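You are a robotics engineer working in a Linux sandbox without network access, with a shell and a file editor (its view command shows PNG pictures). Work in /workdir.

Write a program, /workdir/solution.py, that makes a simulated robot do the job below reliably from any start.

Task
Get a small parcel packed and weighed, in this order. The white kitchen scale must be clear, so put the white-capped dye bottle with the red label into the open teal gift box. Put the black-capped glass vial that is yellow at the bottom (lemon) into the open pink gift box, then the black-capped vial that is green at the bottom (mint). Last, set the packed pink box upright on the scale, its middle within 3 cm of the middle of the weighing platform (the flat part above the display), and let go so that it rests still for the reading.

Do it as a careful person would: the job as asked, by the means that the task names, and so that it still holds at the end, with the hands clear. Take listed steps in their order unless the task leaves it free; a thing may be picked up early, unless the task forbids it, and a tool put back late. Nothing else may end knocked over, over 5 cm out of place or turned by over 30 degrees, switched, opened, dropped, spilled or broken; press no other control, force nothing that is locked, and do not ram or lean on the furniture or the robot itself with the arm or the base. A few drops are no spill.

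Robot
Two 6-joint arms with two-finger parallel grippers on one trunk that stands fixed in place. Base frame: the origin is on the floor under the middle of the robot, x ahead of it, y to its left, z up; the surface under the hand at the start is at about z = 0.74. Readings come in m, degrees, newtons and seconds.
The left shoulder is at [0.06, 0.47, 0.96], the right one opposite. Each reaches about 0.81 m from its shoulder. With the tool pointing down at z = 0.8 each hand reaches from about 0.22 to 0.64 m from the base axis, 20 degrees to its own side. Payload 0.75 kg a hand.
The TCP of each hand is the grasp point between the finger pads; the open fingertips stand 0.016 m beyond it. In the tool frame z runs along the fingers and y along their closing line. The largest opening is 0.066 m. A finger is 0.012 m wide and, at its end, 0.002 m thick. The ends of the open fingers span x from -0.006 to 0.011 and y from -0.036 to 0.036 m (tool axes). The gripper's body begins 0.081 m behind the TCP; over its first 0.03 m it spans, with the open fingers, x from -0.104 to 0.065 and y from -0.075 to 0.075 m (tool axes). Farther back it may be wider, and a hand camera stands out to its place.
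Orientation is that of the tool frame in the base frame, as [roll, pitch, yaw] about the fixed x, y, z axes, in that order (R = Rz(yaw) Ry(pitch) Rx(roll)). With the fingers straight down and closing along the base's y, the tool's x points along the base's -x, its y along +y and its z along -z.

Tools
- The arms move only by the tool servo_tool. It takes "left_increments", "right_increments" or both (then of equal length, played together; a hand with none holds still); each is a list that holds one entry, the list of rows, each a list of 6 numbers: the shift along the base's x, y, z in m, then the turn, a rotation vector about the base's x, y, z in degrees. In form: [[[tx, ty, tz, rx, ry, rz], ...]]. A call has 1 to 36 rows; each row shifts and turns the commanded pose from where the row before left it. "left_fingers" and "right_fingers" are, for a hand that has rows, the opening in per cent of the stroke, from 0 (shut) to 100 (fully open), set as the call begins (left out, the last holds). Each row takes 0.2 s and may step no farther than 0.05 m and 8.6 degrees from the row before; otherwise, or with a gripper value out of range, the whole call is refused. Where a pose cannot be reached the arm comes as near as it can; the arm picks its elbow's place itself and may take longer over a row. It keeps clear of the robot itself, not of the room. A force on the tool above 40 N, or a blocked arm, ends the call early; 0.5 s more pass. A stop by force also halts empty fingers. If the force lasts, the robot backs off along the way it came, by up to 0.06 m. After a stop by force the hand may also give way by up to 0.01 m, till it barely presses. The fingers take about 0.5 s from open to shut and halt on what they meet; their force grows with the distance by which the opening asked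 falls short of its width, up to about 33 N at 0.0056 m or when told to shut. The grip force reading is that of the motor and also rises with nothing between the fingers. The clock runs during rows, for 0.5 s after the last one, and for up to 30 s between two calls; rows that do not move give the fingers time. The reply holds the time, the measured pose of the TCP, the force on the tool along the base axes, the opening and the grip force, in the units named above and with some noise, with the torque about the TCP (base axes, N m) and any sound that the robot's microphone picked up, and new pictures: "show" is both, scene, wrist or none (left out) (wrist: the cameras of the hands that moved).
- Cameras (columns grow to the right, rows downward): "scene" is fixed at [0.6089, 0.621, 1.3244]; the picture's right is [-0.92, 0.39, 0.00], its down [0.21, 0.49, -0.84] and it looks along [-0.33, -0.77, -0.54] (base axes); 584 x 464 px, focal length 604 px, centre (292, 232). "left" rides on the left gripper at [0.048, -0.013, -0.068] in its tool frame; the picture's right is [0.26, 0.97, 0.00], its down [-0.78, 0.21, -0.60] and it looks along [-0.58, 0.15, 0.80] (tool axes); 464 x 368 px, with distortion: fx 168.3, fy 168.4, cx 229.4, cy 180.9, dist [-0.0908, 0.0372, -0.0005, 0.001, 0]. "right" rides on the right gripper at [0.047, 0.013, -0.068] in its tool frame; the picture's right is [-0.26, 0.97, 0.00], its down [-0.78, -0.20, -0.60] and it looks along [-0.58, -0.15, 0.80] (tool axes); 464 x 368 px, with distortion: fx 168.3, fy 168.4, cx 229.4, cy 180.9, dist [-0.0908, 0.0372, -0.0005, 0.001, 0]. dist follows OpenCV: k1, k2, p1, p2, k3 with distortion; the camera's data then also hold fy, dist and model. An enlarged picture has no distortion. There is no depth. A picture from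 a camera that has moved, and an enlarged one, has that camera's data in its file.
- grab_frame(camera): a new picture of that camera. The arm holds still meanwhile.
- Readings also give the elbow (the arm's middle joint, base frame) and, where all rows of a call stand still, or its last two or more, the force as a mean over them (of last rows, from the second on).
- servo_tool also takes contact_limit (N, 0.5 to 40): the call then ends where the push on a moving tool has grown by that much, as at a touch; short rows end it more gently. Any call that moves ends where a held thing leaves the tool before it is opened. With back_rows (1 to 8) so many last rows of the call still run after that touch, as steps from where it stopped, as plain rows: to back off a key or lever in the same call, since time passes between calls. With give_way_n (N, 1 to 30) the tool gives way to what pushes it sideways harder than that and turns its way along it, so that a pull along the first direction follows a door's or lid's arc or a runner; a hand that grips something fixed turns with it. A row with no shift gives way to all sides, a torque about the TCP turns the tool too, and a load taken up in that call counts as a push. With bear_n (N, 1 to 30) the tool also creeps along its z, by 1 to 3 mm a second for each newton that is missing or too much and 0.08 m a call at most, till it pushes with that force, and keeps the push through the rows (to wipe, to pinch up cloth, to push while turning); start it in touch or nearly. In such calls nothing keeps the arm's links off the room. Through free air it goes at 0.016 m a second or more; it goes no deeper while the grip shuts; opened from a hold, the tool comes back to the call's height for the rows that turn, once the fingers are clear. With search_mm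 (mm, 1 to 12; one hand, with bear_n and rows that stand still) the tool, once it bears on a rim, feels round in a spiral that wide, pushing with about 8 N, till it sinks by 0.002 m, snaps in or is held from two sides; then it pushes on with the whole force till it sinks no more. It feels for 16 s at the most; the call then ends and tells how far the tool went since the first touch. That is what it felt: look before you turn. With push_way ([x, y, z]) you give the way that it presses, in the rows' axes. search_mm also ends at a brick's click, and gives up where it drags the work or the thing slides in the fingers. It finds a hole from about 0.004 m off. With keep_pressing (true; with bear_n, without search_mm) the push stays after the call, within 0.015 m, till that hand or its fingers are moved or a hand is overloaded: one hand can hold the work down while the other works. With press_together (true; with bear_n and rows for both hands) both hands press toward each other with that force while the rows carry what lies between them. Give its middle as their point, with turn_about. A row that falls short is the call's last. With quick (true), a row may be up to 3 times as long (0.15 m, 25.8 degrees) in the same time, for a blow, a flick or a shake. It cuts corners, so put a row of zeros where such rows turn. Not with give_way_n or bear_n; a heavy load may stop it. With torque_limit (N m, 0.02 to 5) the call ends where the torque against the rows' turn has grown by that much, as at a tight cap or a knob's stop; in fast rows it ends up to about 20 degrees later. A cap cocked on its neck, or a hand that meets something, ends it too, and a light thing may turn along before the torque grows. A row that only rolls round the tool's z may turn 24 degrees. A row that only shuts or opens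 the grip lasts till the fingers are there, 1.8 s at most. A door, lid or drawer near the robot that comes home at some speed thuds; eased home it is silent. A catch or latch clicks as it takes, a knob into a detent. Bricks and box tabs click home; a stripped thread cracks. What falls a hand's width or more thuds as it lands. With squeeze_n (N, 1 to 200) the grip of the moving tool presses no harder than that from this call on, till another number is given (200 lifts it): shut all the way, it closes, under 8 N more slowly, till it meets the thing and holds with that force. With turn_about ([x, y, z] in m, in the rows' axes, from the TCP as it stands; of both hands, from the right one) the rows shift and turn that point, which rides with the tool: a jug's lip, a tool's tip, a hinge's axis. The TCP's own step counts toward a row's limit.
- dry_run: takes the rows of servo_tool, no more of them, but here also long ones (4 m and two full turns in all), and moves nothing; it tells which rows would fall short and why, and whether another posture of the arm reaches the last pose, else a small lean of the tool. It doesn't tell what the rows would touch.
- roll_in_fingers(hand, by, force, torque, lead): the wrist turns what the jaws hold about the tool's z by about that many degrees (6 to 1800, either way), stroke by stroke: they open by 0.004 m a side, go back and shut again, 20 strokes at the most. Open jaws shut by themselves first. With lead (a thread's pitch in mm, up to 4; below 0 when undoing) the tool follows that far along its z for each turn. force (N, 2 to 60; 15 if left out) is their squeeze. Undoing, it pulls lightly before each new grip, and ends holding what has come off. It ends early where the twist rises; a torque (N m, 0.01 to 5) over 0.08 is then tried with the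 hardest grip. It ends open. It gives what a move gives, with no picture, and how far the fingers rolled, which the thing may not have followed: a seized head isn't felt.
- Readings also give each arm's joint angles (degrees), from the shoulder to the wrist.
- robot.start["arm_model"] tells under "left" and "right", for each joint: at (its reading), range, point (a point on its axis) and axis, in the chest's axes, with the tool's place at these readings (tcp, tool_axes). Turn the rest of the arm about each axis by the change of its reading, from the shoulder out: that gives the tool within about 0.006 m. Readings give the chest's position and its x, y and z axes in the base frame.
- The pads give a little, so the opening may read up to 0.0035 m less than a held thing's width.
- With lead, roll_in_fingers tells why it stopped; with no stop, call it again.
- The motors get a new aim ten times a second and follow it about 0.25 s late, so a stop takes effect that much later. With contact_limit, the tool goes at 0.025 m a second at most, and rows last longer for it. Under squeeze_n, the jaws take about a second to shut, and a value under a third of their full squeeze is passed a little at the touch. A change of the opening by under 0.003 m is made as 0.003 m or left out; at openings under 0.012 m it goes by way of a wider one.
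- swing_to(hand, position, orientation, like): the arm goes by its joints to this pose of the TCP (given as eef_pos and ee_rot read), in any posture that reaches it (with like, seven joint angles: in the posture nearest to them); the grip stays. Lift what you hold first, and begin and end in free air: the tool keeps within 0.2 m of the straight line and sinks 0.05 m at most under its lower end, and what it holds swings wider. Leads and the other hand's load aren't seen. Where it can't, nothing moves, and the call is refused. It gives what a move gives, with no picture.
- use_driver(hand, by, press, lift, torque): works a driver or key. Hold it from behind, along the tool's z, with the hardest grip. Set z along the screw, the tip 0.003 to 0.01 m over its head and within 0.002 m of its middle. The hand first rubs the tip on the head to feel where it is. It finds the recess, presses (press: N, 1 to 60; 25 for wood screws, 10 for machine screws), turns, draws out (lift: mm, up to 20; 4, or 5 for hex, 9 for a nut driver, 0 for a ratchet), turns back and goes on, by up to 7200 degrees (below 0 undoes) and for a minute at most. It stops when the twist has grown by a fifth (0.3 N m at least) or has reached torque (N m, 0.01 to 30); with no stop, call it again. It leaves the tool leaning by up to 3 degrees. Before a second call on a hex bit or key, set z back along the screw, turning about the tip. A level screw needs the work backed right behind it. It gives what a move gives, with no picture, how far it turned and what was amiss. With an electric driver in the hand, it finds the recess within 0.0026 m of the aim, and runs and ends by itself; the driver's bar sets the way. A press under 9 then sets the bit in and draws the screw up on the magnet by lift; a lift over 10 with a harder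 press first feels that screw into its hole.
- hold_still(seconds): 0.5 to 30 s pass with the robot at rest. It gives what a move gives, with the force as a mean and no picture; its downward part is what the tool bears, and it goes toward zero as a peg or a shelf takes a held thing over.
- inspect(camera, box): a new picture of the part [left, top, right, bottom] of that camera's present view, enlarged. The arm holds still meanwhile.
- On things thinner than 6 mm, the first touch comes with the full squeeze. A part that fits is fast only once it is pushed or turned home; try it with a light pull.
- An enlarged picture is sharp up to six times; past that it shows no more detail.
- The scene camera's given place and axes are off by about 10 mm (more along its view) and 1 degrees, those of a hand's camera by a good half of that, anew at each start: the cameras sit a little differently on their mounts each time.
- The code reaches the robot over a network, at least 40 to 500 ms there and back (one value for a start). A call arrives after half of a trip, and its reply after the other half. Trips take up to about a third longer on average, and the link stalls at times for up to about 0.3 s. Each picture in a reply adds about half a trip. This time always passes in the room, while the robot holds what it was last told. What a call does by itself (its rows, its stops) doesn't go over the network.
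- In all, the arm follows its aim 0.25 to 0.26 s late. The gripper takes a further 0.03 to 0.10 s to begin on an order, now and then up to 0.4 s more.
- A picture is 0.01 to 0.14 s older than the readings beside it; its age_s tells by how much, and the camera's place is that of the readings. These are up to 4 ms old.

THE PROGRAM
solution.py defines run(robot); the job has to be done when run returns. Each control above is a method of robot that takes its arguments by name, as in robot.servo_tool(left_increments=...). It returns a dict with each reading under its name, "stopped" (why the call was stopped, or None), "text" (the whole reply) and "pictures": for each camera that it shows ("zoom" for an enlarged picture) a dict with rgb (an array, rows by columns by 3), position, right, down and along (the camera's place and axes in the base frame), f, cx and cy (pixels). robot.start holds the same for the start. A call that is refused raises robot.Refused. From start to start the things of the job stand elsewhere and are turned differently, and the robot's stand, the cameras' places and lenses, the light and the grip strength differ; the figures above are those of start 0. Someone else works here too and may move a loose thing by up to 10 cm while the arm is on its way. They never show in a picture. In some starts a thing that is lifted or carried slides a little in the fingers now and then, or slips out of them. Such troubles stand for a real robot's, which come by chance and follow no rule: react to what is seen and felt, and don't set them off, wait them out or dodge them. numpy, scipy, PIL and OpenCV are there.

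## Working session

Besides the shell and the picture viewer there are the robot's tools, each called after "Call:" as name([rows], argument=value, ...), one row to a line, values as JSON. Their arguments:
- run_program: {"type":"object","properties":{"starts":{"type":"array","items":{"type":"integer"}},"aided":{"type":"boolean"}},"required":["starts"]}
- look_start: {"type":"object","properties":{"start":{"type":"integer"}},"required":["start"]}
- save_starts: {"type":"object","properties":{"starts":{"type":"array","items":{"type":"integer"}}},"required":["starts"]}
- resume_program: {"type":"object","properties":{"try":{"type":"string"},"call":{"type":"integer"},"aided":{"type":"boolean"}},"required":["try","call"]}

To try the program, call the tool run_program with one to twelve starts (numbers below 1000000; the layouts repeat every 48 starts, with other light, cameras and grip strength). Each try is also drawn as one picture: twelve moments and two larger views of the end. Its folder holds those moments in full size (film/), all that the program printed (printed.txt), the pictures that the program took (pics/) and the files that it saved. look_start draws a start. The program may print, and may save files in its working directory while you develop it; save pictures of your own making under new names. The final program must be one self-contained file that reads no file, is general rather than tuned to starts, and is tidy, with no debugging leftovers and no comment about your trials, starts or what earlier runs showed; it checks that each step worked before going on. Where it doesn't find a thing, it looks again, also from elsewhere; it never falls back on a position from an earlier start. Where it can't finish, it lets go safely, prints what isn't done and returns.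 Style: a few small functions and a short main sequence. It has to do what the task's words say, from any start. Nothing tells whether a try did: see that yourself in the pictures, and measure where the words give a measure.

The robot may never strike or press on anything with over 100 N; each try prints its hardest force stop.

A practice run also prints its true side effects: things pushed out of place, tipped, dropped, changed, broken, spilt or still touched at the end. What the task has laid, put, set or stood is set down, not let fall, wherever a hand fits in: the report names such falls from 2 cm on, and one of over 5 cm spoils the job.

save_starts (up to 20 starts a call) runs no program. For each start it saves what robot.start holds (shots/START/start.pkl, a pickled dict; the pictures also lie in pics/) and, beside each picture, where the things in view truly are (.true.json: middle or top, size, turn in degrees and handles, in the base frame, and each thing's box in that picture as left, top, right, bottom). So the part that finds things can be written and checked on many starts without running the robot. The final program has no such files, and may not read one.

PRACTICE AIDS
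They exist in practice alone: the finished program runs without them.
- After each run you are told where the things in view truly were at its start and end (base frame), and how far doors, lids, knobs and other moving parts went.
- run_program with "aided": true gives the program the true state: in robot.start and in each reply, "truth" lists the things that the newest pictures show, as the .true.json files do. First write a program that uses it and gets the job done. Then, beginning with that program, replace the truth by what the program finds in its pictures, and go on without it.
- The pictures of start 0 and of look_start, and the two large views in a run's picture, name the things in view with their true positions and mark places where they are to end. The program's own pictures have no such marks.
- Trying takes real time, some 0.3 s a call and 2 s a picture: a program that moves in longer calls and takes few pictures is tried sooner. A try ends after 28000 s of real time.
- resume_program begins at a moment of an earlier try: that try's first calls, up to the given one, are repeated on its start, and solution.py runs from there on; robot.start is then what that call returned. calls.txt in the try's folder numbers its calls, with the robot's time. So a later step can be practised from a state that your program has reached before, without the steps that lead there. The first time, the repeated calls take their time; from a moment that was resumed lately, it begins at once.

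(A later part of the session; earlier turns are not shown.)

```bash
cd /workdir && awk '/PLAN pink box/{f=1} f' runs/010_start19/dev.txt | grep -vE "search|teal" | head -40 | cut -c1-130; echo ====; awk '/PLAN pink box/{f=1} f' runs/010_start0/dev.txt | grep -E "mv|GRIP|TOUCH|TRUTH|PLACE|CARRY|PLAN" | cut -c1-130
```

```text
[212] PLAN pink box left head-16 tilt28 0.2s
[213]   mv r [-180.  -301.    58.8] 64d  -> [ 204.  -397.1 1025.5] F [8. 4. 5.] gap 0.0347 t240 
[214]   mv l [ 137.3 -408.4  -84.6] 30d  -> [334.3  -6.2 935.8] F [-5. 16. -2.] gap 0.0406 t243 
[215]   mv l [0. 0. 0.] 0d 51.515151515151516 -> [335.7  -7.8 936.3] F [-5. 14. -0.] gap 0.0336 t244 
[216]  fit left scale m1.00 s0.47 None [0.393 0.097 0.742] err [ 2. -3.  2.] tilt [-0.2 -0.1] yaw-2
[216] SPOT left scale m1.00 s0.47 [0.393 0.097 0.742] [ 2. -3.  2.]
[216]  fit left pink box m0.77 s0.74 True [ 0.379 -0.091  0.739] err [-1. -3. -0.] tilt [ 0.5 -0.1] yaw72
[216] SPOT left pink box m0.77 s0.74 [ 0.379 -0.091  0.739] [-1. -3. -0.]
[216] PLAN pink box left head-18 tilt28 0.1s
[217]   mv l [ 64.2 -20.6   3.9] 3d  -> [397.3 -28.9 938.4] F [-10.  19.  -4.] gap 0.0336 t246 
[218]   mv l [  2.6   0.5 -39.7] 1d  -> [400.2 -30.3 903. ] F [ 2. -3.  6.] gap 0.0336 t247 
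[219]  fit left pink box m0.56 s0.50 None [ 0.411 -0.098  0.74 ] err [ 29. -10.   0.] tilt [-0.1 -0. ] yaw72
[219]  fit left pink box m0.56 s0.50 None [ 0.41  -0.098  0.74 ] err [ 29. -10.   0.] tilt [-0.3  0. ] yaw72
[219]  fit left pink box m0.65 s0.39 None [ 0.396 -0.094  0.739] err [15. -6. -0.] tilt [ 0.1 -0. ] yaw71
[219]  fit left pink box m0.56 s0.50 None [ 0.41  -0.098  0.74 ] err [ 29. -10.   0.] tilt [-0.3  0. ] yaw72
[219] SPOT left pink box m0.56 s0.50 [ 0.411 -0.098  0.74 ] [ 29. -10.   0.]
[219] PRINT Trying again: the pink box has moved
[220]   mv l [ 0.   0.  65.2] 0d  -> [400.7 -28.9 940.8] F [-1.  3. -7.] gap 0.0336 t249 
[221]  fit left scale m1.00 s0.33 None [0.394 0.1   0.741] err [4. 0. 1.] tilt [-0.1 -0.1] yaw-2
[221] SPOT left scale m1.00 s0.33 [0.394 0.1   0.741] [4. 0. 1.]
[221]  fit left pink box m0.92 s0.57 None [ 0.38  -0.088  0.739] err [-1.  0. -0.] tilt [0.1 0.2] yaw72
[221] SPOT left pink box m0.92 s0.57 [ 0.38  -0.088  0.739] [-1.  0. -0.]
[221] PLAN pink box left head-18 tilt24 0.1s
[222]   mv l [-46.1  19.   -0.6] 3d  -> [359.4  -9.8 943.3] F [ 10. -22.   0.] gap 0.0336 t250 
[223]   mv l [0. 0. 0.] 0d 51.515151515151516 -> [358.4  -9.3 942.6] F [ 10. -24.   1.] gap 0.0336 t251 
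[224]  fit left scale m1.00 s0.45 None [0.394 0.099 0.741] err [ 4. -1.  1.] tilt [-0.1 -0.2] yaw-2
[224] SPOT left scale m1.00 s0.45 [0.394 0.099 0.741] [ 4. -1.  1.]
[224]  fit left pink box m0.83 s0.62 None [ 0.379 -0.089  0.739] err [-1. -1. -0.] tilt [0.7 0. ] yaw71
[224] SPOT left pink box m0.83 s0.62 [ 0.379 -0.089  0.739] [-1. -1. -0.]
[224] PLAN pink box left head-19 tilt28 0.1s
[225]   mv l [ 41.8 -17.5  -2.4] 4d  -> [394.4 -26.  959.9] F [-11.  18.  -3.] gap 0.0336 t252 
[226]   mv l [  5.8  -0.8 -61.2] 2d  -> [402.1 -29.6 903.6] F [-0.  0.  5.] gap 0.0336 t254 
[227]  fit left pink box m0.53 s0.45 None [ 0.409 -0.098  0.739] err [ 28. -10.  -0.] tilt [-0.1 -0.2] yaw71
[227]  fit left pink box m0.53 s0.45 None [ 0.41  -0.098  0.739] err [ 28. -10.  -0.] tilt [-0.1 -0.2] yaw71
[227]  fit left pink box m0.53 s0.45 None [ 0.41  -0.098  0.739] err [ 28. -10.  -0.] tilt [-0.1 -0.2] yaw71
[227] SPOT left pink box m0.53 s0.45 [ 0.409 -0.098  0.739] [ 28. -10.  -0.]
[227] PRINT Trying again: the pink box has moved
[228]   mv l [ 0.   0.  64.6] 0d  -> [402.1 -28.4 938.8] F [-2.  1. -8.] gap 0.0336 t256 
[229]  fit left scale m1.00 s0.33 None [0.394 0.1   0.742] err [4. 0. 2.] tilt [-0.1 -0.2] yaw-2
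[229] SPOT left scale m1.00 s0.33 [0.394 0.1   0.742] [4. 0. 2.]
====
[136] PLAN pink box left head-108 tilt20 0.1s
[137]   mv r [-141.3 -318.2   52.2] 69d  -> [ 201.8 -396.2 1018.9] F [8. 5. 5.] gap 0.0344 t187 
[138]   mv l [  43.7 -215.5  -42.1] 57d  -> [243.6 189.7 977.4] F [-8. 13. -5.] gap 0.0366 t190 
[139]   mv l [  46.  -222.4  -38.4] 55d  -> [290.  -30.7 938.4] F [-11.  20.  -5.] gap 0.0366 t192 
[140]   mv l [0. 0. 0.] 0d 51.515151515151516 -> [289.4 -31.7 938.4] F [-8. 16. -1.] gap 0.0337 t193 
[141] PLAN pink box left head-106 tilt20 0.1s
[142]   mv l [-13.2 -46.6   0.6] 2d  -> [275.6 -78.5 937.3] F [-12.  25.  -5.] gap 0.0337 t195 
[143]   mv l [  0.6   0.2 -38.4] 0d  -> [277.1 -80.5 905. ] F [ 3. -5.  6.] gap 0.0337 t196 
[144]   mv l [-0.9  2.2 -8.1] 1d  -> [275.4 -77.6 894.5] F [ 4. -8.  6.] gap 0.0337 t198 
[146]   mv l [  3.8   1.3 -29.1] 0d  -> [278.7 -76.6 867.6] F [ 2. -5.  6.] gap 0.0337 t199 
[147]   mv l [ 0.5  0.3 -4.2] 0d  -> [279.4 -75.7 862.8] F [0. 3. 4.] gap 0.0337 t200 
[149]   mv l [ -1.9  -4.  -28.8] 0d  -> [279.2 -80.6 834.1] F [ 3. -4.  6.] gap 0.0337 t202 
[150]   mv l [0. 0. 0.] 0d 0.0 -> [279.  -80.6 832.6] F [ 5. -8.  8.] gap 0.0019 t204 
[150] GRIP pink box 0.0019 [ 3.6 -1.7  8.5]
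[150] PLACE pink box 0.08 [0.3   0.151 0.86 ] head-86 fall 0
[150] CARRY 0.895
[151]   mv l [ 0.   0.  88.9] 0d  -> [276.6 -77.1 885.4] F [ -2.   2. -11.] gap 0.0022 t206 
[152] TRUTH moved teal box [0.58, 0.144, 0.788] -> [0.363, 0.145, 0.855] [0.799, 0.911] 5
[152]   mv l [ 23.  228.2   8.1] 20d  -> [301.9 146.3 919.4] F [ 12. -13.  -2.] gap 0.0022 t209 
[153] TRUTH moved teal box [0.363, 0.145, 0.855] -> [0.58, 0.144, 0.788] [0.74, 0.837] 0
[153] TRUTH moved teal box [0.58, 0.144, 0.788] -> [0.363, 0.148, 0.846] [0.79, 0.902] 5
[153]   mv l [ -2.3   4.8 -25.9] 1d  -> [301.  150.5 909.1] F [ 2. -2.  6.] gap 0.0022 t210 
[154] TRUTH moved teal box [0.363, 0.148, 0.846] -> [0.58, 0.144, 0.788] [0.74, 0.837] 0
[154] TRUTH moved teal box [0.58, 0.144, 0.788] -> [0.363, 0.148, 0.845] [0.789, 0.901] 5
[154] PLACE pink box 0.07 [0.295 0.144 0.851] head-86 fall 0
[155] TRUTH moved teal box [0.363, 0.148, 0.845] -> [0.58, 0.144, 0.788] [0.74, 0.837] 0
[155] TRUTH moved teal box [0.58, 0.144, 0.788] -> [0.359, 0.145, 0.806] [0.758, 0.855] 0
[155]   mv l [ -5.9  -6.3 -43.8] 2d  -> [295.4 143.4 866.8] F [ 1.  0. 11.] gap 0.0022 t212 
[156] TRUTH moved teal box [0.359, 0.145, 0.806] -> [0.58, 0.144, 0.788] [0.74, 0.837] 0
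[156] TRUTH moved teal box [0.58, 0.144, 0.788] -> [0.359, 0.145, 0.806] [0.758, 0.855] 0
[156]   mv l [ 0.  0. -3.] 0d  -> [295.7 143.  866.7] F [ 0.  1. 16.] gap 0.0019 t213 
[157] TRUTH moved teal box [0.359, 0.145, 0.806] -> [0.58, 0.144, 0.788] [0.74, 0.837] 0
[157] TRUTH moved teal box [0.58, 0.144, 0.788] -> [0.36, 0.144, 0.806] [0.758, 0.855] 0
[157]   mv l [ 0.  0. -3.] 0d  -> [296.3 141.9 866.5] F [ 1.  0. 20.] gap 0.0019 t214 
[158] TRUTH moved teal box [0.36, 0.144, 0.806] -> [0.58, 0.144, 0.788] [0.74, 0.837] 0
[158] TRUTH moved teal box [0.58, 0.144, 0.788] -> [0.36, 0.143, 0.806] [0.758, 0.855] 0
[158]   mv l [ 0.  0. -3.] 0d  -> [296.6 141.1 866.6] F [ 0.  2. 22.] gap 0.0019 t215 
[159] TRUTH moved teal box [0.36, 0.143, 0.806] -> [0.58, 0.144, 0.788] [0.74, 0.837] 0
[159] TRUTH moved teal box [0.58, 0.144, 0.788] -> [0.361, 0.142, 0.806] [0.758, 0.855] 0
[159]   mv l [ 0.  0. -3.] 0d  -> [297.3 140.2 866.4] F [-1.  2. 24.] gap 0.0019 t216 
[159] TOUCH pink box [ 2.2 -4.  16.1]
[160] TRUTH moved teal box [0.361, 0.142, 0.806] -> [0.58, 0.144, 0.788] [0.74, 0.837] 0
[160] TRUTH moved teal box [0.58, 0.144, 0.788] -> [0.361, 0.142, 0.806] [0.758, 0.855] 0
[160]   mv l [0. 0. 0.] 0d 30.151515151515145 -> [297.3 139.8 866.6] F [0. 0. 0.] gap 0.02 t218 
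[161] TRUTH moved teal box [0.361, 0.142, 0.806] -> [0.58, 0.144, 0.788] [0.74, 0.837] 0
[161] TRUTH moved teal box [0.58, 0.144, 0.788] -> [0.361, 0.142, 0.806] [0.758, 0.855] 0
[161]   mv l [  0.    0.  100.4] 0d  -> [291.3 147.5 934.4] F [ -1.   0. -10.] gap 0.02 t221 
[162] TRUTH moved teal box [0.361, 0.142, 0.806] -> [0.58, 0.144, 0.788] [0.74, 0.837] 0
[162] TRUTH moved teal box [0.58, 0.144, 0.788] -> [0.361, 0.142, 0.806] [0.758, 0.855] 0
[162]   mv l [ 1.2 28.6  4.6] 2d  -> [294.6 172.2 945.3] F [ 11. -11.   1.] gap 0.02 t222 
[163] TRUTH moved teal box [0.361, 0.142, 0.806] -> [0.58, 0.144, 0.788] [0.74, 0.837] 0
[163] TRUTH moved teal box [0.58, 0.144, 0.788] -> [0.361, 0.142, 0.806] [0.758, 0.855] 0
[164] TRUTH moved teal box [0.361, 0.142, 0.806] -> [0.58, 0.144, 0.788] [0.74, 0.837] 0
[164] TRUTH moved teal box [0.58, 0.144, 0.788] -> [0.361, 0.142, 0.806] [0.758, 0.855] 0
[164]   mv l [-94.6 227.8  53.7] 88d  -> [ 200.6  397.4 1009.9] F [11. -6.  5.] gap 0.02 t226 
```

```bash
cd /workdir && wc -l final.py && sed -n 1,420p final.py
```

```text
1069 final.py
"""Packs a parcel and sets it on the kitchen scale.

Things are found by fitting their outlines to the edges in a picture. Each of them is then moved in the
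same way: plan a grip and a place with room for the hand, close in by eye, carry, set down by touch, check.
"""
from contextlib import suppress
from dataclasses import dataclass
from functools import cache, partial

import cv2
import numpy as np
from scipy.spatial.transform import Rotation

UP = np.array([0.0, 0.0, 1.0])
TABLE = 0.74
WORK_MIDDLE, WORK_RADIUS = np.array([0.46, 0.0, TABLE]), 0.42
NEARBY = 0.12
STAND_FRONT, STAND_TOP = 0.18, 0.83
TRAVEL_HEIGHT = 0.94
TILTS = range(0, 49, 4)
TRIES = 9

STROKE = 0.066
ARM_LENGTH, HAND_LENGTH = 0.606, 0.2
EASY_STRETCH, FULL_STRETCH = 0.566, 0.58
PAD = np.array([0.003, 0.0, 0.008])
LENS = np.array([0.048, 0.0, -0.068])
# A finger's cross-sections in the tool frame: z, lowest x, highest x, thickness.
FINGER = np.array([[16, -2, 8, 3], [-20, -16, 16, 18], [-32, -21, 18, 21], [-46, -28, 27, 23], [-68, -24, 20, 23]]) / 1000
# Opposite corners of the rail, the top plate, the camera and the housing.
HAND_BLOCKS = np.array([[[-25, -75, -72], [15, 75, -72]], [[-35, -50, -92], [30, 50, -92]],
                        [[39, -25, -90], [62, 25, -70]], [[-102, -21, -95], [-62, 21, -95]]]) / 1000

PINK, TEAL, PALE, WHITE, DARK, GLASS, ANY = range(7)


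class Setback(Exception):
    """Something went wrong that a new try may put right."""


class Impasse(Exception):
    """The job can't go on."""


# ---------------------------------------------------------------- geometry

def turn(axis, degrees):
    return Rotation.from_rotvec(np.multiply(axis, degrees), degrees=True).as_matrix()


def twist(start, end):
    """The rotation vector, in degrees, that turns one orientation into another."""
    return Rotation.from_matrix(end @ start.T).as_rotvec(degrees=True)


def length(v):
    return np.linalg.norm(v, axis=-1)


def unit(v):
    return v / (length(v)[..., None] + 1e-12)


def level(v):
    return v * [1.0, 1.0, 0.0]


def bearing(v):
    return np.degrees(np.arctan2(v[..., 1], v[..., 0]))


def ramp(v, zero, one):
    return np.clip((v - zero) / (one - zero), 0, 1)


def grid(low, high, step):
    ticks = [np.linspace(a, b, int(np.ceil(abs(b - a) / step - 1e-6)) + 1) for a, b in zip(low, high)]
    return np.stack(np.meshgrid(*ticks), -1).reshape(-1, 3)


def ring(radius, height, angles):
    angles = np.asarray(angles, float)
    return np.c_[radius * np.cos(angles), radius * np.sin(angles), np.full(len(angles), height)]


def tool_axes(heading, tilt, bank=0):
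    """Fingers down, leaning by tilt toward the heading and by bank to its side."""
    return turn(UP, heading) @ turn([1, 0, 0], bank) @ turn([0, -1, 0], tilt) @ np.diag([-1.0, 1.0, -1.0])


def heading_of(R):
    return bearing(R[:, 1]) - 90


def pinch(value, fine, limit):
    """A cost that starts where a value stops being fine, and is 1 at its limit."""
    return np.maximum((value - fine) / (limit - fine), 0) ** 4


@dataclass
class Pose:
    p: np.ndarray
    R: np.ndarray

    def out(self, points):
        return np.asarray(points) @ self.R.T + self.p

    def into(self, points):
        return (np.asarray(points) - self.p) @ self.R

    def __mul__(self, other):
        return Pose(self.out(other.p), self.R @ other.R)

    def inverse(self):
        return Pose(-self.p @ self.R, self.R.T)

    def shifted(self, by):
        return Pose(self.p + by, self.R)

    def at_height(self, z):
        return self.shifted((z - self.p[2]) * UP)

    def backed_off(self):
        """A pose at travel height from which the hand's camera sees where the fingers will be."""
        return self.shifted(self.R[:, 2] * (TRAVEL_HEIGHT - self.p[2]) / min(self.R[2, 2], -0.8)).at_height(TRAVEL_HEIGHT)


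# ---------------------------------------------------------------- pictures

class View:
    """A picture with its corrected camera, and a map for each kind of surface."""

    def __init__(self, picture, correction):
        self.picture = picture
        self.eye = correction.out(picture["position"])
        self.axes = np.array([picture["right"], picture["down"], picture["along"]]) @ correction.R.T
        self.rgb = cv2.GaussianBlur(picture["rgb"].astype(np.float32), (0, 0), 0.8) + 6
        r, g, b = np.moveaxis(self.rgb, 2, 0)
        warm, blue, light = np.log(r / g), np.log(b / g), np.maximum(r, g)
        pink = ramp(warm, .2, .35) * ramp(warm, 1.2, .9) * ramp(blue + .08 * warm, .06, .14) * ramp(light, 30, 45)
        teal = ramp(warm, -.2, -.45) * ramp(abs(blue), .4, .25)
        grey = ramp(np.hypot(warm, blue), .5, .25)
        self.tone = np.sqrt(self.rgb)
        self.maps = np.stack([pink - teal, teal - pink, grey * ramp(light, 25, 45), grey * ramp(light, 60, 100),
                              -1.5 * np.log(light), -1.5 * np.log(np.maximum(r - .8 * g, 0) + 12), np.log(g)], -1)
        self.clear = np.zeros(r.shape, np.uint8)
        self.uncover()

    def uncover(self):
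        self.clear[2:-2, 2:-2] = 1

    def cover(self, points):
        """Marks what lies behind the hull of these points as hidden."""
        points = points[unit(points - self.eye) @ self.axes[2] > 0.35]
        if len(points) > 2:
            hull = cv2.convexHull(self.project(points).astype(np.int32))
            cv2.fillConvexPoly(self.clear, hull, 0)
            cv2.polylines(self.clear, [hull], True, 0, 5)

    def project(self, points):
        c = self.picture
        q = (np.asarray(points) - self.eye) @ self.axes.T
        x, y = np.moveaxis(np.clip(q[..., :2] / np.maximum(q[..., 2:], 1e-4), -4, 4), -1, 0)
        if "dist" in c:
            k1, k2, p1, p2, _ = c["dist"]
            rr = x * x + y * y
            k = 1 + rr * (k1 + rr * k2)
            x, y = x * k + 2 * p1 * x * y + p2 * (rr + 2 * x * x), y * k + p1 * (rr + 2 * y * y) + 2 * p2 * x * y
        return np.stack([c["cx"] + c["f"] * x, c["cy"] + c.get("fy", c["f"]) * y], -1) - 0.5

    def pixels_per_metre(self, point):
        return self.picture["f"] / max((point - self.eye) @ self.axes[2], 0.6 * length(point - self.eye))

    def index(self, uv):
        h, w = self.clear.shape
        return np.clip(uv[..., 1] + .5, 0, h - 1).astype(int), np.clip(uv[..., 0] + .5, 0, w - 1).astype(int)

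    def colour(self, points):
        """The median red, green and blue of those points that can be seen, or None."""
        at = self.index(self.project(points))
        seen = self.clear[at] > 0
        return np.median(self.rgb[at][seen], 0) if seen.mean() > 0.3 else None

    def across(self, edges, pose):
        """Middles of the projected segments, and unit normals toward the surface that they bound."""
        a, b = self.project(pose.out(edges[:, :3])), self.project(pose.out(edges[:, 3:6]))
        along = unit(b - a)
        return (a + b) / 2, np.stack([along[..., 1], -along[..., 0]], -1)

    def contrast(self, uv, step, kind):
        """How much more a surface shows just inside than just outside, and whether both places can be seen."""
        inner, outer = self.index(uv + step), self.index(uv - step)
        seen = self.clear[inner] & self.clear[outer]
        more = np.clip(self.maps[inner + (kind,)] - self.maps[outer + (kind,)], -1, 1) * seen
        return np.where(kind == ANY, abs(more), more), seen


def path(points, kind):
    """Segments along the points; seen from the camera, the surface `kind` lies on their left."""
    return np.c_[points[:-1], points[1:], np.full(len(points) - 1, kind)]


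def line(a, b, kind, n):
    return path(np.linspace(a, b, n + 1), kind)


def best_place(view, edges, places, R, margin):
    """The score and the pose of the place at which these edges agree best with the picture."""
    uv, normal = view.across(edges, Pose(places[:, None], R))
    width = max(margin * view.pixels_per_metre(places.mean(0)), 1.5)
    contrast, seen = view.contrast(uv, normal * width, edges[:, 6].astype(int))
    score = contrast.sum(1) / (0.5 * seen.sum(1) + 0.5 * len(edges))
    return score.max(), Pose(places[score.argmax()], R)


def find_edges(view, edges, pose, reach, width):
    """For each segment: the nearest fitting edge in the picture, its normal, its strength, and whether it's in view."""
    uv, normal = view.across(edges, pose)
    offsets = np.linspace(-reach, reach, 2 * int(2 * reach) + 1)
    probe = uv[:, None] + offsets[:, None] * normal[:, None]
    kind = edges[:, 6:].astype(int)
    fits, seen = view.contrast(probe, normal[:, None] * width, kind)
    fits = np.where(kind == ANY, seen, fits)
    inner, outer = (cv2.remap(view.tone, (probe + side * normal[:, None]).astype(np.float32), None, cv2.INTER_LINEAR)
                    for side in (1, -1))
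    sharp = length(inner - outer)
    best = np.arange(len(edges)), (sharp * ramp(fits, 0.1, 0.5) * (1 - 0.5 * (offsets / reach) ** 2)).argmax(1)
    return probe[best], normal, ramp(sharp[best], 0.25, 0.8) * ramp(fits[best], 0.15, 0.5), seen[:, len(offsets) // 2]


@dataclass
class Fit:
    pose: Pose
    match: float
    seen: float
    spread: np.ndarray
    marks: bool | None = None  # whether the thing's own marks show; None where they are out of sight

    @property
    def worth(self):
        return self.match * np.sqrt(self.seen)


def refine(view, outline, start, slack, reach):
    """Moves a pose till the outline lies on the picture's edges. slack: likely shifts (m) and turns (degrees)."""
    def moved(x):
        return Pose(start.p + x[:3] * slack[:3], turn(x[3:], slack[3:]) @ start.R)

    x, zoom = np.zeros(6), view.pixels_per_metre(start.p)
    for span in np.geomspace(max(reach * zoom, 3.0), 2.5, 6):
        edges = outline(moved(x).into(view.eye))
        target, normal, strength, seen = find_edges(view, edges, moved(x), span, max(0.3 * reach * zoom, 2.0))
        for _ in range(3):
            miss, *nudged = (((target - view.across(edges, moved(x + d))[0]) * normal).sum(1)
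                             for d in 1e-3 * np.eye(7, 6, -1))
            slope = (miss - nudged) / 1e-3
            weighted = slope * strength / (1 + (miss / (0.35 * span)) ** 2) ** 2 / (0.6 * span) ** 2
            doubt = np.linalg.inv(weighted @ slope.T + np.eye(6))
            x = x + doubt @ (weighted @ miss - x)
    match = (strength * seen * ramp(abs(miss), 2.0, 1.0)).sum() / max(seen.sum(), 1)
    return Fit(moved(x), match, seen.mean(), np.sqrt(np.diag(doubt)) * slack)


# ---------------------------------------------------------------- things

class Thing:
    """A thing's frame has its origin in the middle of its foot. pose is where it was last seen."""
    margin, slack = 0.008, np.array([0.012, 0.012, 0.006, 1.5, 1.5, 8])
    look_alikes = (0,)

    def __init__(self, name):
        self.name, self.pose, self.contents = name, None, []

    def seen_at(self, pose):
        self.pose = pose

    def middle(self, pose=None):
        return (pose or self.pose).out(self.height / 2 * UP)

    def stance(self, R):
        """The resting pose nearest to an orientation, from the point on the ground under the thing's middle."""
        return Pose(np.zeros(3), turn(UP, bearing(R[:, 0])))

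    def searches(self):
        """Sets of stances in which to look for the thing, each with the margin (m) by which its edges may be off."""
        yield [self.stance(turn(UP, angle)) for angle in range(0, self.symmetry, 10)], self.margin

    def inset(self, points):
        """How far inside the thing's footprint the points lie."""
        beyond = abs(self.pose.into(points)[..., :2]) - self.half
        return -length(np.maximum(beyond, 0)) - np.minimum(beyond.max(-1), 0)

    def aside(self, points):
        return -self.inset(points)

    def distance(self, points, hollow):
        """How far the points are from the thing, below zero within it; or, if it's hollow, from its walls."""
        aside, above = self.aside(points), self.pose.into(points)[..., 2] - self.height
        aside = abs(aside) if hollow else aside
        return np.hypot(np.maximum(aside, 0), np.maximum(above, 0)) + np.minimum(np.maximum(aside, above), 0)

    def grasp(self, point, R):
        """The tool's pose for a grip at a point of the thing, with the fingertips kept off the ground."""
        tool = Pose(self.pose.out(point) - R @ PAD, R)
        spare = tool.out(hand_points(self.opening))[:, 2].min() - self.pose.out(self.surface())[:, 2].min()
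        return tool.shifted(max(0.003 - spare, 0) * UP)


class Scale(Thing):
    """Its x axis points away from the display."""
    half, height = np.array([0.11, 0.085]), 0.018
    pan, button = np.array([0.018, 0.0, 0.018]), np.array([-0.086, -0.055, 0.0])
    symmetry, look_alikes = 180, (0, 180)

    def outline(self, eye):
        (x, y), z, c = self.half, self.height, 0.015
        sides = [([x, c - y], [x, y - c]), ([x - c, y], [c - x, y]), ([-x, y - c], [-x, c - y]), ([c - x, -y], [x - c, -y])]
        facing = np.array([eye[0] - x, eye[1] - y, -eye[0] - x, -eye[1] - y]) > 0
        rim = [line([*a, z - 0.005 * near], [*b, z - 0.005 * near], WHITE, 14) for (a, b), near in zip(sides, facing)]
        button = path(ring(0.009, z, np.linspace(0, 2 * np.pi, 11)) + self.button, DARK)
        display = [line([-0.074, -0.027, z], [-0.074, 0.027, z], DARK, 5), line([-0.097, 0.027, z], [-0.097, -0.027, z], DARK, 5)]
        return np.vstack(rim + display + [button])

    def shows(self, view, pose):
        """Whether the button and the display are dark on a white top."""
        angles = np.arange(12) * np.pi / 6
        parts = [ring(0.005, 0, angles) + self.button, ring(0.014, 0, angles) + self.button,
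                 grid([-0.092, -0.022, 0], [-0.079, 0.022, 0], 0.005), grid([-0.092, 0.04, 0], [-0.079, 0.07, 0], 0.005)]
        colours = [view.colour(pose.out(part + self.height * UP)) for part in parts]
        if all(c is not None for c in colours):
            button, by_button, display, by_display = colours
            return bool(button[1] < 0.75 * by_button[1] and display[0] < 0.92 * by_display[0] < 1.4 * by_display[1])

    def spots(self):
        return self.pose.out([self.pan]), 0.0

    def bears(self, box):
        """Whether the box stands upright on the middle of the platform."""
        miss = box.pose.p - self.pose.out(self.pan)
        return length(level(miss)) < 0.018 and abs(miss[2]) < 0.012 and box.pose.R[2, 2] > 0.99


class Box(Thing):
    half, height, floor = np.array([0.0655, 0.0655]), 0.097, 0.004
    corners = half[0] * np.array([[1, -1, 0], [1, 1, 0], [-1, 1, 0], [-1, -1, 0]])
    walls = list(zip(corners, np.roll(corners, -1, 0)))
    symmetry = 90
    width, opening = 0.002, 0.034

    def __init__(self, name, colour):
        super().__init__(name)
        self.colour = colour

    def seen_at(self, pose):
        """Takes the box to have turned as little as its looks allow, and its contents to have gone along."""
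        if self.pose:
            quarters = round(bearing(self.pose.R.T @ pose.R[:, 0]) / 90)
            pose = Pose(pose.p, pose.R @ turn(UP, -90 * quarters))
        for thing in self.contents:
            thing.pose = pose * self.pose.inverse() * thing.pose
        self.pose = pose

    def outline(self, eye):
        facing = np.array([eye[0], eye[1], -eye[0], -eye[1]]) > self.half[0] + 0.06 * (eye[2] - self.height)
        top, parts = self.height * UP, []
        for i, (a, b) in enumerate(self.walls):
            parts.append(line(a + top, b + top, PALE, 14))
            if facing[i]:
                parts += [line(b + top, a + top, self.colour, 6), line(a, b, self.colour, 6)]
                if not facing[i - 1]:
                    parts.append(line(a + top, a, self.colour, 6))
                if not facing[(i + 1) % 4]:
                    parts.append(line(b, b + top, self.colour, 6))
        return np.vstack(parts)

    def shows(self, view, pose):
        """Whether the outer walls have the box's colour."""
        eye = pose.into(view.eye)
        points = [a + (b - a) * along + height * UP for a, b in self.walls if unit(eye - a) @ unit(a + b) > 0.12
                  for along in (0.12, 0.22, 0.32, 0.68, 0.78, 0.88) for height in (0.025, 0.05, 0.075)]
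        at = view.index(view.project(pose.out(np.reshape(points, (-1, 3)))))
        if view.clear[at].sum() > 7:
            return bool(np.average(view.maps[at + (self.colour,)] > 0.3, weights=view.clear[at]) > 0.4)

    def surface(self):
        return np.vstack([np.linspace(a, b, 10) + z * UP for a, b in self.walls for z in (0, self.height)])

    def screens(self, eye, point):
        """The walls whose planes lie between the eye and a point."""
        eye, point = self.pose.into([eye, point])
        return [self.pose.out(grid(a, b + self.height * UP, 0.015)) for a, b in self.walls
                if ((eye - a) @ (a + b)) * ((point - a) @ (a + b)) < 0]

    def grips(self):
        """Sets of like grips, each as a point in the thing's frame, the tool's orientation and a cost."""
        for a, b in self.walls:
            point, along = (a + b) / 2 + (self.height - 0.013) * UP, bearing(self.pose.R @ (b - a))
            yield from ([(point, tool_axes(along + back, tilt), 0)] for back in (0, 180) for tilt in TILTS)

    def spots(self):
        """Places on the floor, and a cost that keeps them a little off the middle, so that a second thing has room."""
        spots = grid([-0.032, -0.032, self.floor], [0.032, 0.032, self.floor], 0.008)
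        return self.pose.out(spots), 0.1 * ((length(level(spots)) - 0.02) / 0.02) ** 2

    def bears(self, thing):
        return self.inset(thing.middle()) > 0.004


def lying(R):
    return R[2, 2] < 0.8


class Flask(Thing):
    """A thing that is round about its z axis; it stands, or lies on its side.

    sides: radius, lower and upper height, surface and number of segments of each straight part of the outline.
    arcs: radius, height, surface, on which side that lies (1: above), and whether the thing ends there.
    """
    margin, slack = 0.002, np.array([0.008, 0.008, 0.004, 1.5, 1.5, 8])
```

```bash
cd /workdir && sed -n 420,800p final.py
```

```text
    def stance(self, R):
        if not lying(R):
            return Pose(np.zeros(3), np.eye(3))
        R = turn(UP, bearing(R[:, 2])) @ turn([0, 1, 0], 90)
        return Pose(self.radius * UP - self.height / 2 * R[:, 2], R)

    def searches(self):
        yield [self.stance(np.eye(3))], self.margin
        yield [self.stance(turn(UP, angle) @ turn([0, 1, 0], 90)) for angle in range(0, 360, 15)], 1.6 * self.margin

    def outline(self, eye):
        toward, away = np.arctan2(eye[1], eye[0]), length(level(eye))
        parts = []
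        for r, low, high, kind, n in self.sides:
            if away > 1.5 * r:
                a, b = ring(r, 0, toward + np.arccos(r / away) * np.array([1, -1]))
                parts += [line(a + low * UP, a + high * UP, kind, n), line(b + high * UP, b + low * UP, kind, n)]
        for r, h, kind, way, at_end in self.arcs:
            if at_end and (eye[2] - h) * way < 0:
                parts.append(path(ring(r, h, toward + np.pi + np.linspace(-1.5, 1.5, 11) * -way), kind))
            else:
                parts.append(path(ring(r, h, toward + np.linspace(-1.2, 1.2, 9) * way), kind))
        return np.vstack(parts)

    def aside(self, points):
        q = self.pose.into(points)
        return np.maximum(length(level(q)) - self.radius, -q[..., 2])

    def surface(self):
        return np.vstack([ring(self.radius, z, np.arange(12) * np.pi / 6) for z in np.linspace(0, self.height, 4)])

    def band(self, view, pose, radius, low, high):
        """The colour of the side that faces the camera, between two heights."""
        angles = np.radians(bearing(pose.into(view.eye)) + np.linspace(-50, 50, 9))
        return view.colour(pose.out(np.vstack([ring(radius, z, angles) for z in np.linspace(low, high, 4)])))

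    def grips(self):
        """By the cap if it stands, else across the body."""
        if lying(self.pose.R):
            point, along = 0.42 * self.height * UP, bearing(self.pose.R[:, 2])
            yield from ([(point, tool_axes(along + back + skew, tilt, bank), pinch(abs(skew), 0, 40) + pinch(abs(bank), 0, 22))
                         for skew in range(-30, 31, 10) for bank in range(-18, 19, 6)] for back in (0, 180) for tilt in range(-24, 41, 8))
        else:
            yield from ([(self.grip_height * UP, tool_axes(heading, tilt), 0) for heading in range(0, 360, 12)] for tilt in TILTS)


class Vial(Flask):
    radius, height, grip_height = 0.0105, 0.059, 0.0515
    width, opening = 0.018, 0.044
    sides = [(.0105, .002, .038, GLASS, 9), (.009, .047, .058, GLASS, 5)]
    arcs = [(.0105, .001, GLASS, 1, True), (.009, .0465, DARK, 1, False), (.0088, .059, GLASS, -1, True)]

    def __init__(self, name, yellow):
        super().__init__(name)
        self.yellow = yellow

    def shows(self, view, pose):
        """Whether the cap is dark and the label has this vial's colour."""
        label, shoulder, cap = (self.band(view, pose, *band) for band in
                                ((.0105, .003, .010), (.0105, .027, .034), (.009, .049, .056)))
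        if label is not None and shoulder is not None and cap is not None:
            return bool(cap[1] < 0.8 * shoulder[1] and (label[2] < 0.52 * label[1]) == self.yellow)


class Bottle(Flask):
    radius, height, grip_height = 0.0155, 0.0775, 0.067
    width, opening = 0.023, 0.052
    sides = [(.0156, .006, .043, ANY, 8), (.0115, .06, .076, ANY, 5)]
    arcs = [(.014, .001, DARK, 1, True), (.0157, .0132, GLASS, 1, False), (.0157, .0432, DARK, 1, False),
            (.0115, .058, DARK, -1, False), (.0112, .0775, ANY, -1, True)]

    def shows(self, view, pose):
        """Whether a white cap sits on a dark shoulder."""
        shoulder, cap = self.band(view, pose, .014, .0445, .047), self.band(view, pose, .0115, .061, .072)
        if shoulder is not None and cap is not None:
            return bool(cap[1] > 1.4 * shoulder[1] and cap[0] < 1.5 * cap[1])


# ---------------------------------------------------------------- cameras and hands

def finger_sections(gap, side):
    return np.array([[[x, side * (gap / 2 + y), z] for x in (x0, x1) for y in (0, thick)] for z, x0, x1, thick in FINGER])


@cache
def hand_points(gap):
    """Points on those parts of the hand that may come near a thing, in the tool frame."""
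    depths = np.arange(-0.068, 0.0161, 0.007)
    x0, x1, thick = (np.interp(depths, FINGER[::-1, 0], FINGER[::-1, i]) for i in (1, 2, 3))
    fingers = [grid([a, side * gap / 2, z], [b, side * (gap / 2 + t), z], 0.014)
               for z, a, b, t in zip(depths, x0, x1, thick) for side in (1, -1)]
    return np.vstack(fingers + [grid(low, high, 0.011) for low, high in HAND_BLOCKS])


class Camera:
    def __init__(self, robot, name):
        self.robot, self.name = robot, name
        self.offset = np.zeros(3)
        self.doubt = 2.5

    def view(self):
        return View(self.robot.grab_frame(camera=self.name)["pictures"][self.name], self.correction())

    def close_up(self, view, point):
        """An enlarged picture of what the view shows round a point."""
        size = np.array(view.clear.shape[::-1])
        part = size * np.clip(0.14 * view.pixels_per_metre(point) / size[1], 0.17, 0.5)
        corner = np.clip(view.project(point) - part / 2, 0, size - part)
        box = [int(v) for v in (*corner, *(corner + part))]
        return View(self.robot.inspect(camera=self.name, box=box)["pictures"]["zoom"], self.correction())


class SceneCamera(Camera):
    def __init__(self, robot, hands):
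        super().__init__(robot, "scene")
        self.hands = hands

    def correction(self):
        return Pose(self.offset, np.eye(3))

    def screens(self):
        return [part for hand in self.hands for part in hand.screens() + hand.arm()]


class Hand(Camera):
    """An arm with its gripper and its camera. load is what it holds, hold that thing's pose in the tool frame."""

    def __init__(self, robot, name, side):
        super().__init__(robot, name)
        self.reading = robot.start
        self.shoulder = np.array([0.06, 0.47 * side, 0.96])
        self.rest = Pose(np.array([0.2, 0.4 * side, 1.0]), tool_axes(0, 0))
        self.lookouts = [Pose(np.array([x, y * side, z]), tool_axes(-heading * side, tilt)) for x, y, z, heading, tilt in
                         ((0.33, 0.16, 0.98, 30, 12), (0.28, 0.06, 0.98, 60, 15), (0.48, 0.24, 0.98, 70, 15))]
        self.lean, self.rise = np.zeros(3), 0.0
        self.load = self.hold = self.taken_at = None
        self.measure_mount()

    def read_pose(self):
        R = Rotation.from_euler("xyz", self.reading[self.name + "_ee_rot"], degrees=True).as_matrix()
        return Pose(np.array(self.reading[self.name + "_eef_pos"]), R)

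    def gap(self):
        return self.reading[self.name + "_finger_gap"]

    def pose(self):
        """The read pose, corrected by the lean and the rise that the arm shows in its own plane."""
        read = self.read_pose()
        lean = turn(UP, bearing(read.p - self.shoulder)) @ self.lean
        return Pose(read.p + self.rise * UP, turn(lean, 1) @ read.R)

    def correction(self):
        return self.pose() * Pose(self.offset, np.eye(3)) * self.read_pose().inverse()

    def screens(self):
        """Sets of points whose hulls hold the fingers and a flask between them."""
        tool = self.pose()
        sections = [finger_sections(self.gap(), side) for side in (1, -1)]
        parts = [tool.out(np.linspace(a, b, 4).reshape(-1, 3)) for s in sections for a, b in zip(s, s[1:])]
        if isinstance(self.load, Flask):
            parts.append(self.load.pose.out(self.load.surface() * [1.2, 1.2, 1]))
        return parts

    def arm(self):
        """Sets of points whose hulls hold the rest of the hand and the arm."""
        tool, cube = self.pose(), grid([-0.03] * 3, [0.03] * 3, 0.06)
        joints = [tool.out(-0.1 * UP), tool.out(-HAND_LENGTH * UP), self.reading[self.name + "_elbow"], self.shoulder]
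        blocks = np.vstack([grid(low, high - 0.02 * UP, 0.2) for low, high in HAND_BLOCKS])
        return [tool.out(blocks)] + [np.vstack([a + cube, b + cube]) for a, b in zip(joints, joints[1:])]

    def measure_mount(self):
        """Finds where the camera sits on the hand from how the open fingers show in its picture."""
        view, tool = View(self.reading["pictures"][self.name], self.correction()), self.pose()
        corners = np.array([[15.6, 17.6, -20], [8, 3, 16], [8, 0, 16], [-1.3, 0, 16], [-17.8, 4.4, -30]]) / 1000 + [0, STROKE / 2, 0]
        pairs, mirror = ((0, 1, 16), (2, 3, 6), (3, 4, 16)), [1, -1, 1]
        edges = np.vstack([line(corners[a], corners[b], DARK, n) for a, b, n in pairs]
                          + [line(corners[b] * mirror, corners[a] * mirror, DARK, n) for a, b, n in pairs])
        _, rough = best_place(view, edges, tool.out(grid([-0.015] * 3, [0.015] * 3, 0.0015)), tool.R, 0.001)
        fit = refine(view, lambda eye: edges, rough, np.array([.003, .003, .003, .3, .3, .3]), 0.002)
        self.offset = -tool.into(fit.pose.p) if fit.match > 0.5 else np.zeros(3)

    def measure_lean(self, fits):
        """Finds the arm's lean and rise from things that stand upright on the table."""
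        tool, rows, misses = self.pose(), [], []
        for fit in fits:
            (x, y, _), axis = fit.pose.p - tool.p, fit.pose.R[:, 2]
            doubt = np.hypot([*np.radians(fit.spread[3:5]), fit.spread[2]], [0.01, 0.01, 0.002])
            rows.append(np.array([[1, 0, 0], [0, 1, 0], [y, -x, 1]]) / doubt[:, None])
            misses.append(np.array([axis[1], -axis[0], TABLE - fit.pose.p[2]]) / doubt)
        about_x, about_y, rise = np.linalg.lstsq(np.vstack(rows), np.hstack(misses), rcond=None)[0]
        self.lean = self.lean + np.degrees([about_x, about_y, 0]) @ turn(UP, bearing(tool.p - self.shoulder))
        self.rise += rise
        self.doubt = 1

    def faces(self, point):
        return length(level(point - self.pose().p)) < 0.33

    def lookouts_over(self, point):
        """Poses from which the camera looks down on a point from its left and from its right."""
        way = level(point - self.shoulder)
        place = level(self.shoulder) + unit(way) * min(length(way), 0.62) + 0.8 * UP
        return [Pose(place, tool_axes(bearing(way) + swing, 14)).backed_off() for swing in (-50, 50)]

    def posture(self, p, R):
        """How far the arm is stretched (m), its wrist bent and its hand turned out of the arm's plane (degrees)."""
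        wrist = p - HAND_LENGTH * R[:, 2] - self.shoulder
        stretch = length(wrist)
        pitch = np.arcsin(wrist[..., 2] / stretch) - np.arccos(np.minimum(stretch / ARM_LENGTH, 1))
        bend = np.degrees(np.arcsin(np.sin(pitch) * (unit(level(wrist)) @ R[:, 2]) - np.cos(pitch) * R[2, 2]))
        return stretch, bend, abs((heading_of(R) - bearing(wrist) + 180) % 360 - 180)

    def within_reach(self, goal):
        """The goal, leaned outward as far as the arm needs to get there."""
        hinge = unit(np.cross(goal.p - self.shoulder, UP))
        limit = np.interp(goal.p[2], [0.86, 0.9], [FULL_STRETCH, EASY_STRETCH])
        leaned = [turn(hinge, lean) @ goal.R for lean in range(45)]
        return Pose(goal.p, next((R for R in leaned if self.posture(goal.p, R)[0] < limit), leaned[-1]))

    def step(self, shift=np.zeros(3), rotation=np.zeros(3), gap=None, pace=0.02):
        n = int(np.clip(np.ceil(max(length(shift) / pace, length(rotation) / 7)), 1, 36))
        orders = {self.name + "_increments": [[(np.r_[shift, rotation] / n).tolist()] * n]}
        if gap is not None:
            orders[self.name + "_fingers"] = 100 * gap / STROKE
        self.reading = self.robot.servo_tool(**orders)
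        if self.load:
            self.load.pose = self.pose() * self.hold
            if not self.holds(self.load):
                lost, self.load = self.load, None
                raise Setback(f"the {lost.name} has slipped out")
        if self.reading["stopped"]:
            raise Setback(f"the {self.name} hand was stopped: {self.reading['stopped']}")

    def go(self, goal, near):
        """Moves to a pose in free air, making up for the arm's lag."""
        goal = self.within_reach(goal)
        for _ in range(6):
            now = self.pose()
            shift, rotation = goal.p - now.p, twist(now.R, goal.R)
            if length(level(shift)) < near and -0.025 < shift[2] < 0.012 and length(rotation) < 4:
                return
            self.step(shift, rotation, pace=0.025 if self.load else 0.04)
        if length(goal.p - self.pose().p) > near + 0.02:
            raise Setback(f"the {self.name} hand doesn't get to its place")

    def sink(self, goal, near):
        """Moves down to a pose. It never goes back up, which would turn the friction in the joints round."""
        goal = self.within_reach(goal)
        for _ in range(7):
            now = self.pose()
            shift, rotation = goal.p - now.p, twist(now.R, goal.R)
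            if length(level(shift)) < near and shift[2] > -near and length(rotation) < 3:
                return
            shift[2] = min(shift[2] + (0.002 if shift[2] < -0.012 else 0), 0)
            self.step(shift, rotation)
            if self.reading[self.name + "_ft_force"][2] > 16:
                raise Setback(f"something is in the way of the {self.name} hand")

    def lift(self, height):
        """Moves straight up till the hand is at least that high."""
        goal = self.within_reach(self.pose().at_height(height + 0.008))
        for slack in (0.02, 0.004, 0.004, 0.004, 0.004):
            now = self.pose()
            if now.p[2] > height - 0.013:
                return
            self.step(((goal.p - now.p)[2] + slack) * UP, twist(now.R, goal.R))

    def travel(self, goal, height=TRAVEL_HEIGHT, near=0.015):
        """Goes up to that height and over to a pose; a wide turn goes by way of the wrist's middle position."""
        self.lift(height)
        now = self.pose()
        if length(twist(now.R, goal.R)) > 100:
            middle = (now.p + goal.p) / 2
            self.go(Pose(middle, turn(UP, bearing(middle - self.shoulder) - heading_of(now.R)) @ now.R), 0.03)
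        self.go(goal, near)

    def holds(self, thing):
        return max(thing.width - 0.006, 0.0007) < self.gap() < thing.width + 0.012

    def grip(self, thing, point):
        """Shuts the fingers, which bring the thing's point and its axis into the plane between them."""
        self.step(gap=0)
        if not self.holds(thing):
            self.step(gap=thing.opening)
            raise Setback(f"the grip missed the {thing.name}")
        self.taken_at = self.pose()
        seen = self.taken_at.inverse() * thing.pose
        R = Rotation.align_vectors(seen.R[:, 2] * [1, 0, 1], seen.R[:, 2])[0].as_matrix() @ seen.R
        self.load, self.hold = thing, Pose(seen.out(point) * [1, 0, 1] - R @ point, R)

    def touch_down(self, goal):
        """Lowers the load in short steps till something bears it; higher than expected, that takes more proof."""
        self.sink(goal.shifted(0.013 * UP), 0.005)
        stalls = 0
        for _ in range(16):
            before = self.pose().p[2]
            self.step(-0.003 * UP)
            stalls = stalls + 1 if before - self.pose().p[2] < 0.001 else 0
            if stalls >= (1 if before < goal.p[2] + 0.003 else 4):
                return
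        raise Setback(f"nothing bears the {self.load.name}")

    def release(self):
        self.load = None
        self.step(gap=min(self.gap() + 0.018, STROKE))

    def withdraw(self):
        """Puts back what the hand still holds, and rises."""
        if self.load:
            self.travel(self.taken_at.at_height(TRAVEL_HEIGHT), near=0.008)
            self.touch_down(self.taken_at)
            self.release()
        self.lift(TRAVEL_HEIGHT)


# ---------------------------------------------------------------- the work place

class Bench:
    """What is known of the things on the table, and the means to look again."""

    def __init__(self, robot):
        self.hands = [Hand(robot, "left", 1), Hand(robot, "right", -1)]
        self.scene, self.active = SceneCamera(robot, self.hands), self.hands[1]
        self.scale, self.pink, self.teal = Scale("scale"), Box("pink box", PINK), Box("teal box", TEAL)
        self.bottle, self.lemon, self.mint = Bottle("dye bottle"), Vial("lemon vial", True), Vial("mint vial", False)
        self.large, self.small = [self.scale, self.pink, self.teal], [self.bottle, self.lemon, self.mint]
        self.tried = []

    def others(self, *but):
        return [t for t in self.large + self.small if t.pose and t not in but]

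    def ground(self, points, thing):
        """The points, moved up or down onto whatever would bear the thing there."""
        z = np.full(len(points), TABLE)
        if thing is not self.scale and self.scale.pose:
            z[self.scale.inset(points) > 0] = TABLE + self.scale.height
        for box in (self.pink, self.teal):
            if thing in self.small and box.pose:
                z[box.inset(points) > 0] = box.pose.p[2] + box.floor
        return np.c_[points[:, :2], z]

    def send(self, hand, pose):
        """Moves a hand to a pose above the table, with the other one out of its way."""
        if self.active is not hand:
            self.active.travel(self.active.rest, near=0.03)
        self.active = hand
        hand.travel(pose)

    def park(self):
        for _ in range(3):
            with suppress(Setback):
                self.active.withdraw()
                return self.active.travel(self.active.rest, near=0.03)

    # Looking

    def mask(self, camera, view, thing, point=None):
        """Hides what the robot covers and, if the thing's place is known, what the boxes cover of it."""
        view.uncover()
        screens = camera.screens()
        for box in (self.pink, self.teal):
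            if box.pose and box is not thing and point is not None:
                screens += [box.pose.out(box.surface())] if thing in self.large else box.screens(view.eye, point)
        for screen in screens:
            view.cover(screen)

    def in_sight(self, camera, view, thing):
        """Whether enough of the thing would show to tell if it's still at its place."""
        self.mask(camera, view, thing, thing.middle())
        uv, _ = view.across(thing.outline(thing.pose.into(view.eye)), thing.pose)
        return view.clear[view.index(uv)].mean() > 0.33

    def search(self, view, thing, centre, radius, stances, margin):
        """Scores and rough poses of the thing within a square round centre, best first."""
        tile = min(0.06, radius)
        step = max(1.25 * margin, 1.5 / view.pixels_per_metre(centre))
        offsets, found = grid([-tile, -tile, 0], [tile, tile, 0], step), []
        for middle in centre + grid([tile - radius, tile - radius, 0], [radius - tile, radius - tile, 0], 2 * tile):
            places = self.ground(middle + offsets, thing)
            if tile == radius or view.clear[view.index(view.project(places))].any():
                found.append(max((best_place(view, thing.outline(s.into(view.eye - places.mean(0))), places + s.p, s.R, margin)
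```

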